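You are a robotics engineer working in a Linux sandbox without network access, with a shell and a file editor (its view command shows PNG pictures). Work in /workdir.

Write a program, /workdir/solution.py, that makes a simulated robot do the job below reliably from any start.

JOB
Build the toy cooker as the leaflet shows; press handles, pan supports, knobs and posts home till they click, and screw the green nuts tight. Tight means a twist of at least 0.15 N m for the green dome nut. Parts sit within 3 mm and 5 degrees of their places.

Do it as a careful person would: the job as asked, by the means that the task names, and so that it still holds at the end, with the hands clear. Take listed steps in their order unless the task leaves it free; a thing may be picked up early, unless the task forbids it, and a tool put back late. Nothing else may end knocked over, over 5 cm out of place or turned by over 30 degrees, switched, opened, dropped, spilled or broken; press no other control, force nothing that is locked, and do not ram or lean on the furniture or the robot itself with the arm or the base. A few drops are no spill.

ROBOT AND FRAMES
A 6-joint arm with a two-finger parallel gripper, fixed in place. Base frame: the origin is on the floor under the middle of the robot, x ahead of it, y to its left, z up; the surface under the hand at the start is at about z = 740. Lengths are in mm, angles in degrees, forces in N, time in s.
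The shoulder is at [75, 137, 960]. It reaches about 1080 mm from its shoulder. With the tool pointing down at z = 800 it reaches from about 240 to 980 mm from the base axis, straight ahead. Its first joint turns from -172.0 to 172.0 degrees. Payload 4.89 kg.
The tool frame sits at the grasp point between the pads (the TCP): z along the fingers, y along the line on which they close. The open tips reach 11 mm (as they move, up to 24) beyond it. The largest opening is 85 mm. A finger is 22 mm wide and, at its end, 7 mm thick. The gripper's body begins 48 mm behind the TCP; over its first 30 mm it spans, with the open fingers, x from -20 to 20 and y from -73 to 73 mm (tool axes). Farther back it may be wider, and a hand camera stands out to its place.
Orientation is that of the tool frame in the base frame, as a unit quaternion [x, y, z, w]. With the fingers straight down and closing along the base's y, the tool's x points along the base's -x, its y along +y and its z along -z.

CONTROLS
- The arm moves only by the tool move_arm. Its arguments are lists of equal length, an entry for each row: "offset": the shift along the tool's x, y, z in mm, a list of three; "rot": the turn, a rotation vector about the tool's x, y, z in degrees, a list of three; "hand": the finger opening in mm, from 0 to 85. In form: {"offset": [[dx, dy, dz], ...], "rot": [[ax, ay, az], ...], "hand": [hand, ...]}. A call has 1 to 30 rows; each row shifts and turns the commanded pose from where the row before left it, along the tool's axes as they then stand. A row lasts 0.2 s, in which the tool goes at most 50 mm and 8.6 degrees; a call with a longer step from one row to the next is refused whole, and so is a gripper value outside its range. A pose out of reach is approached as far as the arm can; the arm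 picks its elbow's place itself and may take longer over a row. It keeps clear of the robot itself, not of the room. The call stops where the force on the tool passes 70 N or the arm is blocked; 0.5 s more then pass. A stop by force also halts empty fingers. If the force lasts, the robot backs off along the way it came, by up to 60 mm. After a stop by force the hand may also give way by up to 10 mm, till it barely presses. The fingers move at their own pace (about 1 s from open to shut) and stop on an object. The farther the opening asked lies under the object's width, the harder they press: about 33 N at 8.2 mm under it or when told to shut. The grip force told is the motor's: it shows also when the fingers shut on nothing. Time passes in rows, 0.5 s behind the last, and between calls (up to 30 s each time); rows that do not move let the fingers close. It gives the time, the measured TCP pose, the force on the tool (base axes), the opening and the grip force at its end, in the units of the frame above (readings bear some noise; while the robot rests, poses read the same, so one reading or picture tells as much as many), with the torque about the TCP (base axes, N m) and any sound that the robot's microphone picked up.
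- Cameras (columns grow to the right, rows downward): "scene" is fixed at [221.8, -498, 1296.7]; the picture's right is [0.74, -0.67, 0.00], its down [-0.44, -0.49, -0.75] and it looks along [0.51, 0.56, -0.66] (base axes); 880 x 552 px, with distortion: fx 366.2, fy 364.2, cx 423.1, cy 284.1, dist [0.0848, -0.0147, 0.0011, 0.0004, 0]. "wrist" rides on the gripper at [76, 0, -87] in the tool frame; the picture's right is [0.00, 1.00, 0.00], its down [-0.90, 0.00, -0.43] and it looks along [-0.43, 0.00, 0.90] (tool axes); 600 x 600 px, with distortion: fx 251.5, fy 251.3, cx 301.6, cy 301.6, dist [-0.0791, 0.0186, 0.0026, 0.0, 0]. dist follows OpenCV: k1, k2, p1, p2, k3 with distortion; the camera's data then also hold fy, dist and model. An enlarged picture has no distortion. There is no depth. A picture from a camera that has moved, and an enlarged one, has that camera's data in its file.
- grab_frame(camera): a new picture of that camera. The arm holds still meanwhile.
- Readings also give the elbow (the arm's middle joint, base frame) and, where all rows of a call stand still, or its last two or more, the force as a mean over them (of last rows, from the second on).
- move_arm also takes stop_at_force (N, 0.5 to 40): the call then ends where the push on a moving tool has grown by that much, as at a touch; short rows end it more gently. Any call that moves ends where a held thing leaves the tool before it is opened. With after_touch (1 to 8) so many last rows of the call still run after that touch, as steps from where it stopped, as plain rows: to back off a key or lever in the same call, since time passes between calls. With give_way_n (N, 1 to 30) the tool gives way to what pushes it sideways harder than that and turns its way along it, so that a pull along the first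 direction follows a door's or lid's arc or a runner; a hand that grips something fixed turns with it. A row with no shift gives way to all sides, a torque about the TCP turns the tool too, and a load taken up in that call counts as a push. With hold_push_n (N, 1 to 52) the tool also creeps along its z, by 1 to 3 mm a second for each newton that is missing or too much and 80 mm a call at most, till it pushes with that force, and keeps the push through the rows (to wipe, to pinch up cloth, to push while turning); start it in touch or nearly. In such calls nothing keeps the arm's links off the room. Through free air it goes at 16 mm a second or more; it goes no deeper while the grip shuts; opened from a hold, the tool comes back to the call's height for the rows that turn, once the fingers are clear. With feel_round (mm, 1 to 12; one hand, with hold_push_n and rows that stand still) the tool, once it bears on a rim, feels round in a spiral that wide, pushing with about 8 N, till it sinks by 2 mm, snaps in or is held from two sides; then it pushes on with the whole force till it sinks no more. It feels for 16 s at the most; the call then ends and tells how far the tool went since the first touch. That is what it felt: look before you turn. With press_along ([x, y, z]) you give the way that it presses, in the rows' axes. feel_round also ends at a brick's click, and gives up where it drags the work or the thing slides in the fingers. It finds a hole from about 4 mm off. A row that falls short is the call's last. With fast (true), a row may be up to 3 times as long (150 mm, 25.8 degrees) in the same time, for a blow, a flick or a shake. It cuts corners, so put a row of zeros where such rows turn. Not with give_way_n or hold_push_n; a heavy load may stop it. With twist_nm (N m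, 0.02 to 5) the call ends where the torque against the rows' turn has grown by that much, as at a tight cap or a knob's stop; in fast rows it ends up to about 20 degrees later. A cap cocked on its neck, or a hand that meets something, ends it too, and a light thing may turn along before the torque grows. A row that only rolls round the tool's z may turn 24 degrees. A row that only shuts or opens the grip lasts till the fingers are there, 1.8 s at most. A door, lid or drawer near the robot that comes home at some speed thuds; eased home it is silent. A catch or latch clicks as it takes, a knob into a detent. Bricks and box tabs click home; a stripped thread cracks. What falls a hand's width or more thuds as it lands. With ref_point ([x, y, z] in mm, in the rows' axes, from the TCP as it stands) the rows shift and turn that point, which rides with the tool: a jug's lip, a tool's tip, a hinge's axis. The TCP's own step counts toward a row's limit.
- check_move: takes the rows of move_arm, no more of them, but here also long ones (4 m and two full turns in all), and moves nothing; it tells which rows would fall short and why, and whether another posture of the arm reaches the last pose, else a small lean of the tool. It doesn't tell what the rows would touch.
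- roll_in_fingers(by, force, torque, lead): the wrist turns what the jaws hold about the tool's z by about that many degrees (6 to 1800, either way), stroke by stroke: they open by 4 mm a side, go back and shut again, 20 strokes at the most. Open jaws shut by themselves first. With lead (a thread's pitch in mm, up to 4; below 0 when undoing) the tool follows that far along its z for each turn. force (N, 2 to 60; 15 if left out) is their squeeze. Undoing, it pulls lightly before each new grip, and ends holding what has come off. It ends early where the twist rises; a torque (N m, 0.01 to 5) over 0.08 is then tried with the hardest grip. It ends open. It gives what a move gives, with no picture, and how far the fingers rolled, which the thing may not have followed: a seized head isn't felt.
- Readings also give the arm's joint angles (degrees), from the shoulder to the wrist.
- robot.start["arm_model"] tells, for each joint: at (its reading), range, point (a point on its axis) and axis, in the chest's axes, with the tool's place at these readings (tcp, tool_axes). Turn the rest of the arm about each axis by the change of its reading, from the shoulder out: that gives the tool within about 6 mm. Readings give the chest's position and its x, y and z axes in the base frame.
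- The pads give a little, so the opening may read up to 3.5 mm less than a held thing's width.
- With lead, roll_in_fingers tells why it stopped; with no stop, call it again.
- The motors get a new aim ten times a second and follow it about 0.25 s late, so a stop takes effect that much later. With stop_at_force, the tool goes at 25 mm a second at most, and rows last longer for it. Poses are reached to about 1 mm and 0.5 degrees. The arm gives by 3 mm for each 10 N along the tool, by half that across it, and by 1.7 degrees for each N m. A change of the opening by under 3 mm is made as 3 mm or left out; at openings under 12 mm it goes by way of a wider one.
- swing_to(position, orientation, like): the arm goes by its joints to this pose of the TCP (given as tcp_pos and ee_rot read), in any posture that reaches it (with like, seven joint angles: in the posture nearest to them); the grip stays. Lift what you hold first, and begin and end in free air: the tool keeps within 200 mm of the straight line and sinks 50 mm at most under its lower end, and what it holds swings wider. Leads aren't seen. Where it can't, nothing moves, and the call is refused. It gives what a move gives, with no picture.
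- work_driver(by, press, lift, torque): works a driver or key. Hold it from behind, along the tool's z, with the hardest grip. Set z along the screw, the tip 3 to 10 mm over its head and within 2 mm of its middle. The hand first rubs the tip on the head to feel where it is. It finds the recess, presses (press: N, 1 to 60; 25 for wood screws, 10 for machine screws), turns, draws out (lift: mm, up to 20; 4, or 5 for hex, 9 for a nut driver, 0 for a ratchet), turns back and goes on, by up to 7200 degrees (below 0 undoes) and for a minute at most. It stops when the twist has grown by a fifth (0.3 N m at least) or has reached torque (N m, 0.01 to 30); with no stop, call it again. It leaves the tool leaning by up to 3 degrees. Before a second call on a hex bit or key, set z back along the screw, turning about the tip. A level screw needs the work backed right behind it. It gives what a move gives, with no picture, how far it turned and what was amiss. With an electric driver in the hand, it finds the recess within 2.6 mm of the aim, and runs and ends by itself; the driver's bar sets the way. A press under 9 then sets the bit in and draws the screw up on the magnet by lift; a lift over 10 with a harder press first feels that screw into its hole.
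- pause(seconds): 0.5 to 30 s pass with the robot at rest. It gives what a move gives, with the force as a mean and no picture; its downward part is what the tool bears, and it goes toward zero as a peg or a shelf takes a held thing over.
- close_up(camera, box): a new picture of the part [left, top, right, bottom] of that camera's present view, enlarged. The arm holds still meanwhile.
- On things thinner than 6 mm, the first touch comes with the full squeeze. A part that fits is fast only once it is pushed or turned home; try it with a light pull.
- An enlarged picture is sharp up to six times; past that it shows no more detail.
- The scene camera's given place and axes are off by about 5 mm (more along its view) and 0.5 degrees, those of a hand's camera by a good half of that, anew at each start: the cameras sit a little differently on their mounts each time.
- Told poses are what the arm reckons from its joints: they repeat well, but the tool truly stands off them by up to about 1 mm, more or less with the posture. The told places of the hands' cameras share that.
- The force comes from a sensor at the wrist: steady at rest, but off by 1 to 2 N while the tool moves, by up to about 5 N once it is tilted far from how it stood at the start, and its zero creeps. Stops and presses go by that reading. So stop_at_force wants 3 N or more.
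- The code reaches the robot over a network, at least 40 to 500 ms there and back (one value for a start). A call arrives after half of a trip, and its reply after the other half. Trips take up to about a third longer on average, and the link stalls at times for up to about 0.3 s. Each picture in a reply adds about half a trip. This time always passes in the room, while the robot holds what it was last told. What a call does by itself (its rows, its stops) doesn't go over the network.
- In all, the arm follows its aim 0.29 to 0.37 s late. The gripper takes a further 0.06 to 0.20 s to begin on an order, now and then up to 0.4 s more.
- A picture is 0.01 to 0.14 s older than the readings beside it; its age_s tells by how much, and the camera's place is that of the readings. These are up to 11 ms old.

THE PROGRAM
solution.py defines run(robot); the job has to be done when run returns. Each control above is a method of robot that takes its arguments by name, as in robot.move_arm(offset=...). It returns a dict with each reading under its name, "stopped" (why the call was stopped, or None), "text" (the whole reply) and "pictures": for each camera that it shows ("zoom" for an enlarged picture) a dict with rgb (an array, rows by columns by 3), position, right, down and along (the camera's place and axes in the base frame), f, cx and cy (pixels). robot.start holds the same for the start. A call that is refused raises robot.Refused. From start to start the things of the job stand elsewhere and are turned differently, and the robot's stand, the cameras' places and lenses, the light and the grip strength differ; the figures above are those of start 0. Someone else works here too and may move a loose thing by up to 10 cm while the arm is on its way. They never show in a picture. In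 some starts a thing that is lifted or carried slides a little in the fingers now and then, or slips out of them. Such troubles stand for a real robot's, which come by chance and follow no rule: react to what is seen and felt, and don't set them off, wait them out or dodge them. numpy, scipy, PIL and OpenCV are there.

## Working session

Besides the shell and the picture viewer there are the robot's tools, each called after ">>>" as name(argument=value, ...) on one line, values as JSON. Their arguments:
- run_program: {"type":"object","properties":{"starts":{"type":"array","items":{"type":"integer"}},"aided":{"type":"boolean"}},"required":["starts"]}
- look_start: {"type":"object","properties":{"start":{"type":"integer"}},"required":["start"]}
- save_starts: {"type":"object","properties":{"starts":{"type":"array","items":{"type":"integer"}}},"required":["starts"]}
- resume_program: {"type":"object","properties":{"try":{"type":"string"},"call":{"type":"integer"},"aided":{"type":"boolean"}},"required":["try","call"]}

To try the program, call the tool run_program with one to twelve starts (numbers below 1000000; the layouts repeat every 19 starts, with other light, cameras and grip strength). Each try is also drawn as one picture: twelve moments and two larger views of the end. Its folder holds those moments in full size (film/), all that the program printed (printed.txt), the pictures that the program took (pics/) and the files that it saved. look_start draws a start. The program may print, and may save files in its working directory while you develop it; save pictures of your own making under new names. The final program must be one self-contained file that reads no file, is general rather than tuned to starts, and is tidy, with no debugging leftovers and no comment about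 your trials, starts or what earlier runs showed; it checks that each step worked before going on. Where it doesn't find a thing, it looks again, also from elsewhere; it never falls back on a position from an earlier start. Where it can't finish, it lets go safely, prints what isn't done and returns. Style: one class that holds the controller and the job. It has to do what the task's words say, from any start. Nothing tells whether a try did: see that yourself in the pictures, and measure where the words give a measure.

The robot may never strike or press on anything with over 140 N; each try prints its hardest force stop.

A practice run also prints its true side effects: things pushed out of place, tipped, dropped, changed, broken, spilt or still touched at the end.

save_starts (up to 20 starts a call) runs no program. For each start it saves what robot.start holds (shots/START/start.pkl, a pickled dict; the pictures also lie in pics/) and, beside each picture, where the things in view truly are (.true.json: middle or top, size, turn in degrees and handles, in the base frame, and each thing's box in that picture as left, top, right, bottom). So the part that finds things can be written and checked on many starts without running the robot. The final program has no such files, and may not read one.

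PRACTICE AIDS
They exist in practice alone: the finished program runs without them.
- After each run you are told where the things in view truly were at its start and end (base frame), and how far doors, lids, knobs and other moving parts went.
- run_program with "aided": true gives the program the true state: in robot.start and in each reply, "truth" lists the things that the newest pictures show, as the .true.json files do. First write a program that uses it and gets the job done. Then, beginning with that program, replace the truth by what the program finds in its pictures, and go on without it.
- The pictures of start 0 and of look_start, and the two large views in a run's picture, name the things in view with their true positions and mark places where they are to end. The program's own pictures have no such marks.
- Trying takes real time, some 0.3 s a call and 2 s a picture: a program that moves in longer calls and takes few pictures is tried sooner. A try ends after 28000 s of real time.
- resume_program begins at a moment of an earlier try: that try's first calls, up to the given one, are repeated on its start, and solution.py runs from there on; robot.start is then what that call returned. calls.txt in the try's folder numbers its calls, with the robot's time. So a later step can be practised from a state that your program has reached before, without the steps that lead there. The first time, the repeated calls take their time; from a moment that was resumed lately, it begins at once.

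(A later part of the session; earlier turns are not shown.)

View /workdir/w/a.png

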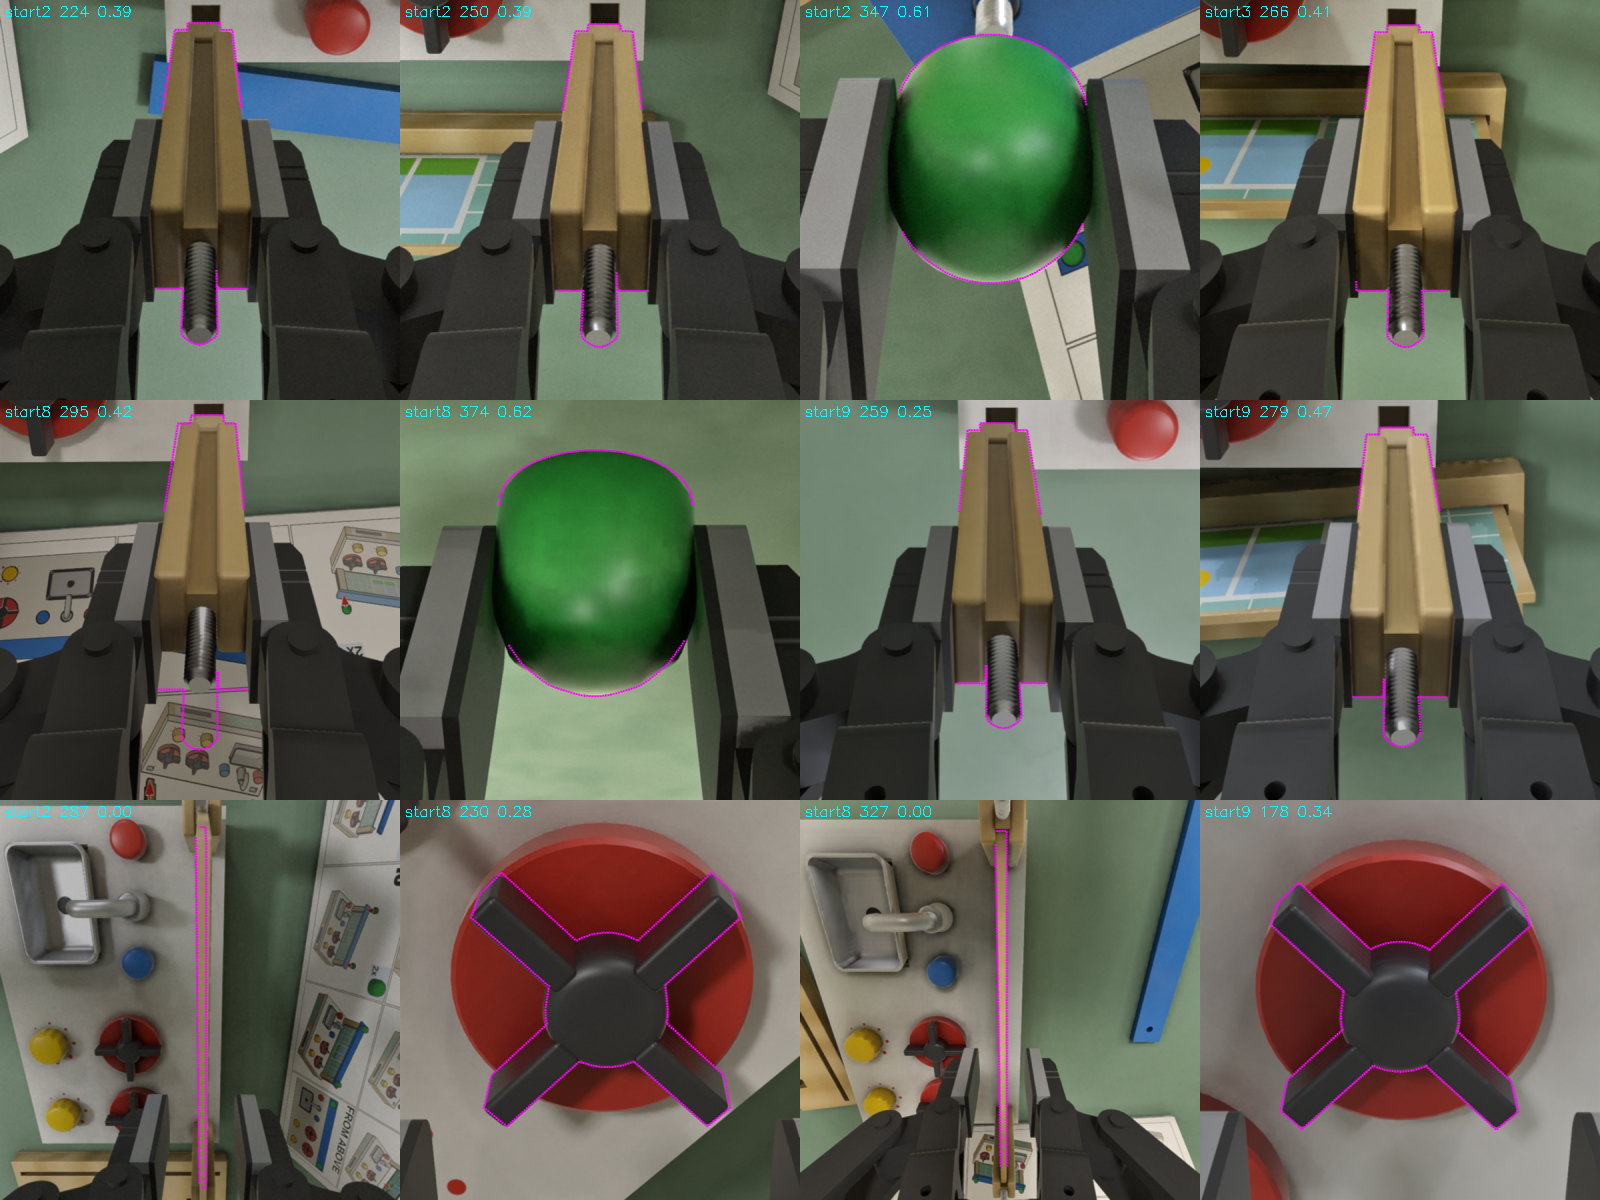

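```bash
cd /workdir; wc -l src/*; cat src/10_head* src/20_shapes*
```

```text
   65 src/10_head.py
  245 src/20_shapes.py
  301 src/30_arm.py
  276 src/40_vision.py
  337 src/50_survey.py
  109 src/60_plan.py
  252 src/70_hands.py
   75 src/80_job.py
   16 src/dev_nut.py
    4 src/dev_run.py
    6 src/dev_run1.py
   30 src/dev_run2.py
   27 src/dev_survey.py
   49 src/dev_tail.py
 1792 total
"""Builds the toy cooker from its parts, as the leaflet shows.

Lengths are in mm and angles in degrees. A pose is a 4 x 4 matrix. A shape is a list of convex
solids, each given by its corners; the same shapes serve to find things in the hand camera's
pictures and to keep the hand clear of them.
"""
import contextlib
import itertools
from types import SimpleNamespace

import cv2
import numpy as np
from scipy import ndimage
from scipy.optimize import least_squares
from scipy.spatial.transform import Rotation


def pose(x=0.0, y=0.0, z=0.0, yaw=0.0, pitch=0.0, roll=0.0):
    T = np.eye(4)
    T[:3, :3] = Rotation.from_euler("ZYX", [yaw, pitch, roll], degrees=True).as_matrix()
    T[:3, 3] = x, y, z
    return T


def twist(v):
    """The pose for a shift and a rotation vector."""
    T = np.eye(4)
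    T[:3, :3] = cv2.Rodrigues(np.radians(np.asarray(v[3:], float)))[0]
    T[:3, 3] = v[:3]
    return T


def untwist(T):
    return np.r_[T[:3, 3], Rotation.from_matrix(T[:3, :3]).as_rotvec(degrees=True)]


def inverse(T):
    S = np.eye(4)
    S[:3, :3] = T[:3, :3].T
    S[:3, 3] = -T[:3, 3] @ T[:3, :3]
    return S


def carry(T, points):
    return np.asarray(points, float) @ T[:3, :3].T + T[:3, 3]


def shifted(T, shift):
    S = T.copy()
    S[:3, 3] += shift
    return S


def yaw_of(T):
    return np.degrees(np.arctan2(T[1, 0], T[0, 0]))


def apart(A, B):
    """Distance and angle between two poses."""
    v = untwist(inverse(A) @ B)
    return np.linalg.norm(v[:3]), np.linalg.norm(v[3:])


UP = np.array([0.0, 0.0, 1.0])
DOWN = pose(pitch=180)


# ---------------------------------------------------------------------------------------- shapes

def box(x0, x1, y0, y1, z0, z1):
    return np.array(list(itertools.product((x0, x1), (y0, y1), (z0, z1))), float)


def slab(length, width, z0, z1, x=0.0, y=0.0):
    return box(x - length / 2, x + length / 2, y - width / 2, y + width / 2, z0, z1)


def lathe(profile, x=0.0, y=0.0, sides=36):
    a = np.arange(sides) * 2 * np.pi / sides
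    return np.concatenate([np.c_[x + r * np.cos(a), y + r * np.sin(a), np.full(sides, z)]
                           for r, z in profile])


def rounded(length, width, radius, z):
    ring = lathe([(radius, z)], sides=32) @ pose(yaw=5.6)[:3, :3]
    return ring + np.sign(ring) * [length / 2 - radius, width / 2 - radius, 0]


def tube(path, radius):
    ball = lathe([(radius * np.cos(a), radius * np.sin(a)) for a in np.linspace(-1.4, 1.4, 9)],
                 sides=16)
    return [np.r_[ball + a, ball + b] for a, b in zip(path, path[1:])]


def solids(paint, *corner_sets, mark=0):
    """A mark is a flat patch, such as a dot or the mouth of a hole, that faces up (1) or down (-1)."""
    return [SimpleNamespace(corners=c, paint=paint, mark=mark) for c in corner_sets]


def bore(radius, z, mark):
    return solids("hole", lathe([(radius, z)]), mark=mark)


def through(radius, height, x=0.0):
    return (solids("any", lathe([(radius, height)], x), mark=1)
            + solids("any", lathe([(radius, 0)], x), mark=-1))


def spout_shape():
    quarter = np.linspace(0, np.pi / 2, 4)
    path = np.array([(0, 0, 29)]
                    + [(0, -13.3 * (1 - np.cos(a)), 40.5 + 13.3 * np.sin(a)) for a in quarter]
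                    + [(0, -26.3 - 8 * np.sin(a), 45.8 + 8 * np.cos(a)) for a in quarter])
    return (solids("wood", slab(11.9, 11.9, -15, 0))
            + solids("steel", lathe([(10.2, 0), (10.2, 4), (8.8, 6)]),
                     lathe([(8.8, 0), (8.8, 28), (7.8, 29)]),
                     lathe([(4.9, 37.3), (4.9, 46)], y=-34.3), *tube(path, 5)))


PEGS = solids("wood", *[lathe([(4, 0), (4, 8.6), (2.7, 10)], x, y, 16)
                        for x, y in ((-128, 25), (-42, 25), (33, -62), (108, -62))],
              *[lathe(profile, x, 12, 20) for x in (33, 108)
                for profile in ([(7, 0), (7, 8), (5.5, 9.5)], [(4, 9), (4, 17.2), (2.7, 18.5)])])


def body_shape():
    dots = [lathe([(0.87 + 0.28 * i, 0)], x + 19.8 * np.cos(a), -62 + 19.8 * np.sin(a), sides=12)
            for x in (33, 108) for i, a in enumerate(np.radians(222 - 44 * np.arange(7)))]
    holes = [slab(82.8, 55.9, 0, 0, -85, -35), slab(12.6, 12.6, 0, 0, -85, 25),
             slab(16.6, 12.6, 0, 0, -132, 78), slab(16.6, 12.6, 0, 0, 132, 78)]
    return (solids("white", slab(300, 190, -18, 0), mark=1) + solids("hole", *holes, mark=1)
            + solids("red", *dots, mark=1) + PEGS)


def finger_tip(opening):
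    """How far the finger tips reach beyond the TCP."""
    return 11.0 + 0.935 * (np.sqrt(57.15 ** 2 - (opening / 2 - 4.9) ** 2) - 43.04)


def hand_shape(opening):
    """Fingers, links and palm, which the hand camera sees, then the housings behind them."""
    tip, half = finger_tip(opening), opening / 2
    pad = np.r_[box(-11, 11, half, half + 7, tip, tip),
                box(-11, 11, half, half + 13, tip - 20, tip - 38)]
    links = np.r_[box(-14, 14, half + 4, half + 22, tip - 38, tip - 38),
                  box(-20, 20, half + 2, half + 32, tip - 54, tip - 62),
                  box(-20, 20, 10, 45 + 0.65 * half, -75, -75)]
    return solids("dark", pad, pad * [1, -1, 1], links, links * [1, -1, 1],
                  box(-20, 20, -40, 40, -48, -78), lathe([(40, -78), (40, -200)], sides=12),
                  box(-62, 62, -20, 20, -85, -135),
                  carry(pose(76, 0, -87, pitch=-25.5), box(-18, 18, -20, 20, -32, 0)))


def grip(width, floor, yaw, lean=0.0, at=0.0, ahead=0.0, cost=0.0, skew=0.0):
    """A way to hold a thing that lies on a level face. The tool leans about the line on which the
    fingers close, with the pads' lowest corner at the height floor, at a place along the thing's
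    x and so far ahead of it. If the fingers come askew (approach), they swing the thing into line
    (pose) as they close."""
    side = np.sign(lean)
    T = (pose(ahead + side * 11 * (1 - abs(lean) / 45), 0, floor, pitch=180 + lean)
         @ pose(11 * side, 0, -finger_tip(width - 2)))
    span = (width + 22 * abs(np.sin(np.radians(skew)))) / np.cos(np.radians(skew))
    return SimpleNamespace(pose=pose(at, yaw=yaw) @ T, approach=pose(at, yaw=yaw + skew) @ T,
                           width=width, ajar=min(max(span + 14, 24), 85), lean=lean, skew=skew,
                           cost=cost)


LEANS = (0, -12, 12, -21, 21, -28, 28, -34, 34, -42, 42)
ANY_YAW = range(0, 360, 15)


def grips(width, floor, yaws=(0, 180), leans=LEANS, at=0.0, ahead=0.0, cost=0.0, skews=(0,)):
    return [grip(width, floor, yaw, lean, at, ahead, cost + abs(lean) / 2 + abs(skew) / 3, skew)
            for lean in leans for yaw in yaws for skew in skews]


def tipping(width, reach, yaws=(0,), floor=2.0):
    """Grips for turning a thing over by a right angle. The fingers point, up to reach, toward the
    side that is to go down, and lean the other way when it is down."""
    found = []
    for side, lean, cost in ((1, 45, 0), (1, 52, 1), (-1, 45, 1), (-1, 36, 2), (1, 58, 3)):
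        ahead = 22 * np.cos(np.radians(lean)) - reach - 11 * (1 - lean / 45)
        found += [grip(width, floor, yaw + 90 * (side + 1), side * lean, 0, side * ahead, cost)
                  for yaw in yaws]
    return found


def lying(T, holds=(), tips=()):
    """A way in which a thing rests, with the grips for it. If it has to be turned over before it
    can go to its seat, tips are the grips for that."""
    return SimpleNamespace(pose=T, holds=holds, tips=tips)


def round_rests(radius, height=None):
    """Upright, on its side and, if it has a flat top at that height, upside down."""
    width = 2 * radius
    rests = [lying(np.eye(4), grips(width, 3, ANY_YAW)),
             lying(pose(z=radius, pitch=-90), grips(width, radius - 8, at=-6, skews=(0, -15, 15)),
                   tipping(width, -2, floor=max(radius - 15, 2)))]
    if height:
        rests.append(lying(pose(z=height, roll=180), rests[0].holds,
                           tipping(width, radius - 2, ANY_YAW)))
    return rests


def kind(shape, paint, turn, rests=(lying(np.eye(4)),), entry=0.0, clicks=False, count=1, flip=0.0):
    """turn: the smallest turn that leaves it looking the same (0 if round); entry: how far over
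    its seat it first meets it; flip: its height, if it is the same upside down."""
    corners = np.concatenate([s.corners for s in shape])
    twins = [pose(yaw=yaw) for yaw in range(0, 360, turn or 2)]
    twins += [T @ pose(z=flip, roll=180) for T in twins if flip]
    return SimpleNamespace(shape=shape, paint=paint, turn=turn, rests=rests, entry=entry,
                           clicks=clicks, count=count, twins=np.array(twins), corners=corners,
                           middle=(corners.min(0) + corners.max(0)) / 2, span=np.ptp(corners, axis=0).max(),
                           radius=np.linalg.norm(corners, axis=1).max() + 10)


HANDLE = lathe([(11.9, 0), (11.9, 15), (11.1, 17.2), (9, 18)])
DOME = [(12.9, 0)] + [(12.9 * np.cos(a), 12 + 13.5 * np.sin(a)) for a in np.linspace(0, 1.5, 7)]
SPOUT_GRIPS = (tipping(18.6, -5) + grips(18.6, 2, at=-16, cost=8, skews=(0, -15, 15))
               + grips(20, 2, at=-6, cost=9, skews=(-28, 28, -42, 42)))
SUPPORT_GRIPS = (grips(30, 3, range(45, 360, 90), (0,)) + grips(57.6, 2.5, range(0, 360, 90), cost=6)
                 + grips(21.4, 7, range(45, 360, 90), (-34, 34, -40, 40), cost=12))
RAIL_GRIPS = (grips(34, 2, ahead=-20)
              + [g for x in (-115, -70, 70, 115) for g in grips(34, 2, at=x, cost=abs(x) / 10)])
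KINDS = {
    "body": kind(body_shape(), "white", 360, [lying(pose(z=60))]),
    "leaflet": kind(solids("white", carry(pose(pitch=-64), box(0, 297, -210, 210, 0, 0)), mark=1),
                    "white", 360),
    "block": kind(solids("wood", slab(270, 90, 0, 20))
                  + solids("hole", slab(13.8, 13.8, 20, 20, 90, -25), mark=1), "wood", 360),
    "rail": kind(solids("blue", slab(300, 34, 0, 10)) + through(3.6, 10, -132) + through(3.6, 10, 132),
                 "blue", 180, [lying(np.eye(4), RAIL_GRIPS)], entry=19, flip=10),
    "ring": kind(solids("red", lathe([(28, 0), (28, 9.2), (27.2, 10)])) + through(7.6, 10),
                 "red", 0, round_rests(28), entry=18.5, count=2, flip=10),
    "sink": kind(solids("steel", np.r_[rounded(84.6, 57.8, 8.5, 32), rounded(84.6, 57.8, 8.5, 30),
                                       rounded(74.5, 52, 8, 0)]) + bore(7.2, 5, 1), "steel", 180,
                 [lying(np.eye(4), grips(57.8, 22, skews=(0, -15, 15)))], entry=18),
    "support": kind(solids("dark", lathe([(10.7, 0), (10.7, 11.5)]), slab(57.6, 5.6, 1, 12.8),
                           slab(5.6, 57.6, 1, 12.8)), "dark", 90, [lying(np.eye(4), SUPPORT_GRIPS)],
                    entry=8.5, clicks=True, count=2),
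    "spout": kind(spout_shape(), "steel", 360,
                  [lying(pose(z=10.8, pitch=-4.2, roll=6 * side) @ pose(roll=90 * (side - 1))
                         @ pose(pitch=-90), SPOUT_GRIPS) for side in (1, -1)], entry=15),
    "knob": kind(solids("yellow", lathe([(15, 0), (15, 15.5), (12.7, 18)])) + bore(4.3, 0, -1),
                 "yellow", 0, round_rests(14.8, 18), entry=10, clicks=True, count=2),
    "red handle": kind(solids("red", HANDLE) + bore(4.3, 0, -1), "red", 0, round_rests(12, 18),
                       entry=10, clicks=True),
    "blue handle": kind(solids("blue", HANDLE) + bore(4.3, 0, -1), "blue", 0, round_rests(12, 18),
                        entry=10, clicks=True),
    "nut": kind(solids("green", lathe(DOME)) + bore(3.3, 0, -1), "green", 0, round_rests(13),
                entry=9, count=2),
    "post": kind(solids("wood", slab(22, 6.6, 0, 90, y=-6.6), slab(22, 6.6, 0, 90, y=6.6),
                        slab(12, 8, 0, 90), slab(16, 12, -15, 0))
                 + solids("stud", lathe([(3, 90), (3, 108), (2, 109)])), "wood", 180,
                 [lying(np.eye(4), grips(20, 56))]
                 + [lying(pose(z=21 - width / 2, pitch=-90) @ pose(yaw=yaw),
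                          tipping(width, -40) + grips(width, 3, at=-45, cost=8, skews=(0, -15, 15)))
                    for width, yaw in ((20, 0), (22, 90))], entry=15, clicks=True, count=2),
    "panel": kind(solids("wood", slab(250, 5, 0, 88)), "wood", 180,
                  [lying(np.eye(4), grips(5, 60, ahead=-20)), lying(pose(0, 44, 2.5, roll=90))],
                  entry=90, flip=88),
}

# The leaflet's steps: each part and its seat, from the middle of the body's top (x to the
# cooker's right, y to its back).
STEPS = (("sink", pose(-85, -35, -18)), ("spout", pose(-85, 25)),
         ("red handle", pose(-128, 25)), ("blue handle", pose(-42, 25)),
         ("ring", pose(33, 12)), ("ring", pose(108, 12)),
         ("support", pose(33, 12, 10)), ("support", pose(108, 12, 10)),
         ("knob", pose(33, -62)), ("knob", pose(108, -62)),
         ("post", pose(-132, 78)), ("post", pose(132, 78)),
         ("panel", pose(0, 78)), ("rail", pose(0, 78, 90)),
         ("nut", pose(-132, 78, 100)), ("nut", pose(132, 78, 100)))
FIXTURES = ("body", "leaflet", "block")
LOOSE = ("rail", "ring", "sink", "support", "spout", "knob", "red handle", "blue handle", "nut")
RACKED = (("post", pose(-90, -25, 20, yaw=90)), ("post", pose(0, -25, 20, yaw=90)),
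          ("panel", pose(0, 25, 4)))
NUDGES = ((0, 0), (0, 0), (-1.2, 0), (1.2, 0), (0, -1.1), (0, 1.1), (-2.3, 0), (2.3, 0))

# What a thing fills beyond the shape by which it is seen.
BULK = {
    "body": solids("white", slab(300, 190, -60, 0)) + PEGS,
    "leaflet": solids("white", np.r_[KINDS["leaflet"].corners, box(150, 150, -210, 210, 0, 0)]),
    "sink": solids("steel", slab(74, 52, 0, 5), *[slab(5, 58, 0, 32, x=x) for x in (-39.5, 39.5)],
                   *[slab(84, 4, 0, 32, y=y) for y in (-27, 27)]),
}


def bulk(name):
    return BULK.get(name) or [s for s in KINDS[name].shape if not s.mark]


# Colours are taken against the table's, as log red/green, log blue/green and log brightness.
# For each paint: which pixels bear it, and the change of colour on entering it at an edge.
PAINTS = {
    "table": (lambda r, b, v: (abs(r) < 0.09) & (b < 0.09) & (b > -0.16), (0.0, 0.0, 0.0)),
    "white": (lambda r, b, v: (r + b > 0.17) & (abs(r - b) < 0.2) & (v > -0.15), (0.8, 0.8, 1.2)),
    "steel": (lambda r, b, v: (r + b > 0.14) & (abs(r - b) < 0.25) & (v > -0.6), (3.0, 3.0, 0.0)),
    "stud": (lambda r, b, v: (r + b > 0.14) & (abs(r - b) < 0.25), (-1.0, 2.0, 0.0)),
    "dark": (lambda r, b, v: (r + b > 0.12) & (abs(r - b) < 0.3) & (v < -0.3), (0.7, 0.7, -1.2)),
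    "hole": (lambda r, b, v: v < -1.5, (0.0, 0.0, -2.5)),
    "any": (lambda r, b, v: np.isfinite(v), (0.0, 0.0, -1.0)),
    "wood": (lambda r, b, v: (r > 0.16) & (r < 0.55) & (b < -0.05) & (b > -0.6), (2.0, -1.5, 0.0)),
    "red": (lambda r, b, v: r > 0.6, (1.2, 0.0, 0.0)),
    "blue": (lambda r, b, v: (b > 0.3) & (r < -0.15), (-0.9, 1.1, 0.0)),
    "yellow": (lambda r, b, v: (b < -0.6) & (r > 0.08), (0.4, -0.9, 0.0)),
    "green": (lambda r, b, v: (r < -0.2) & (b < -0.17), (-1.3, -1.3, 0.0)),
}
CHANGES = np.array([change for _, change in PAINTS.values()])
```

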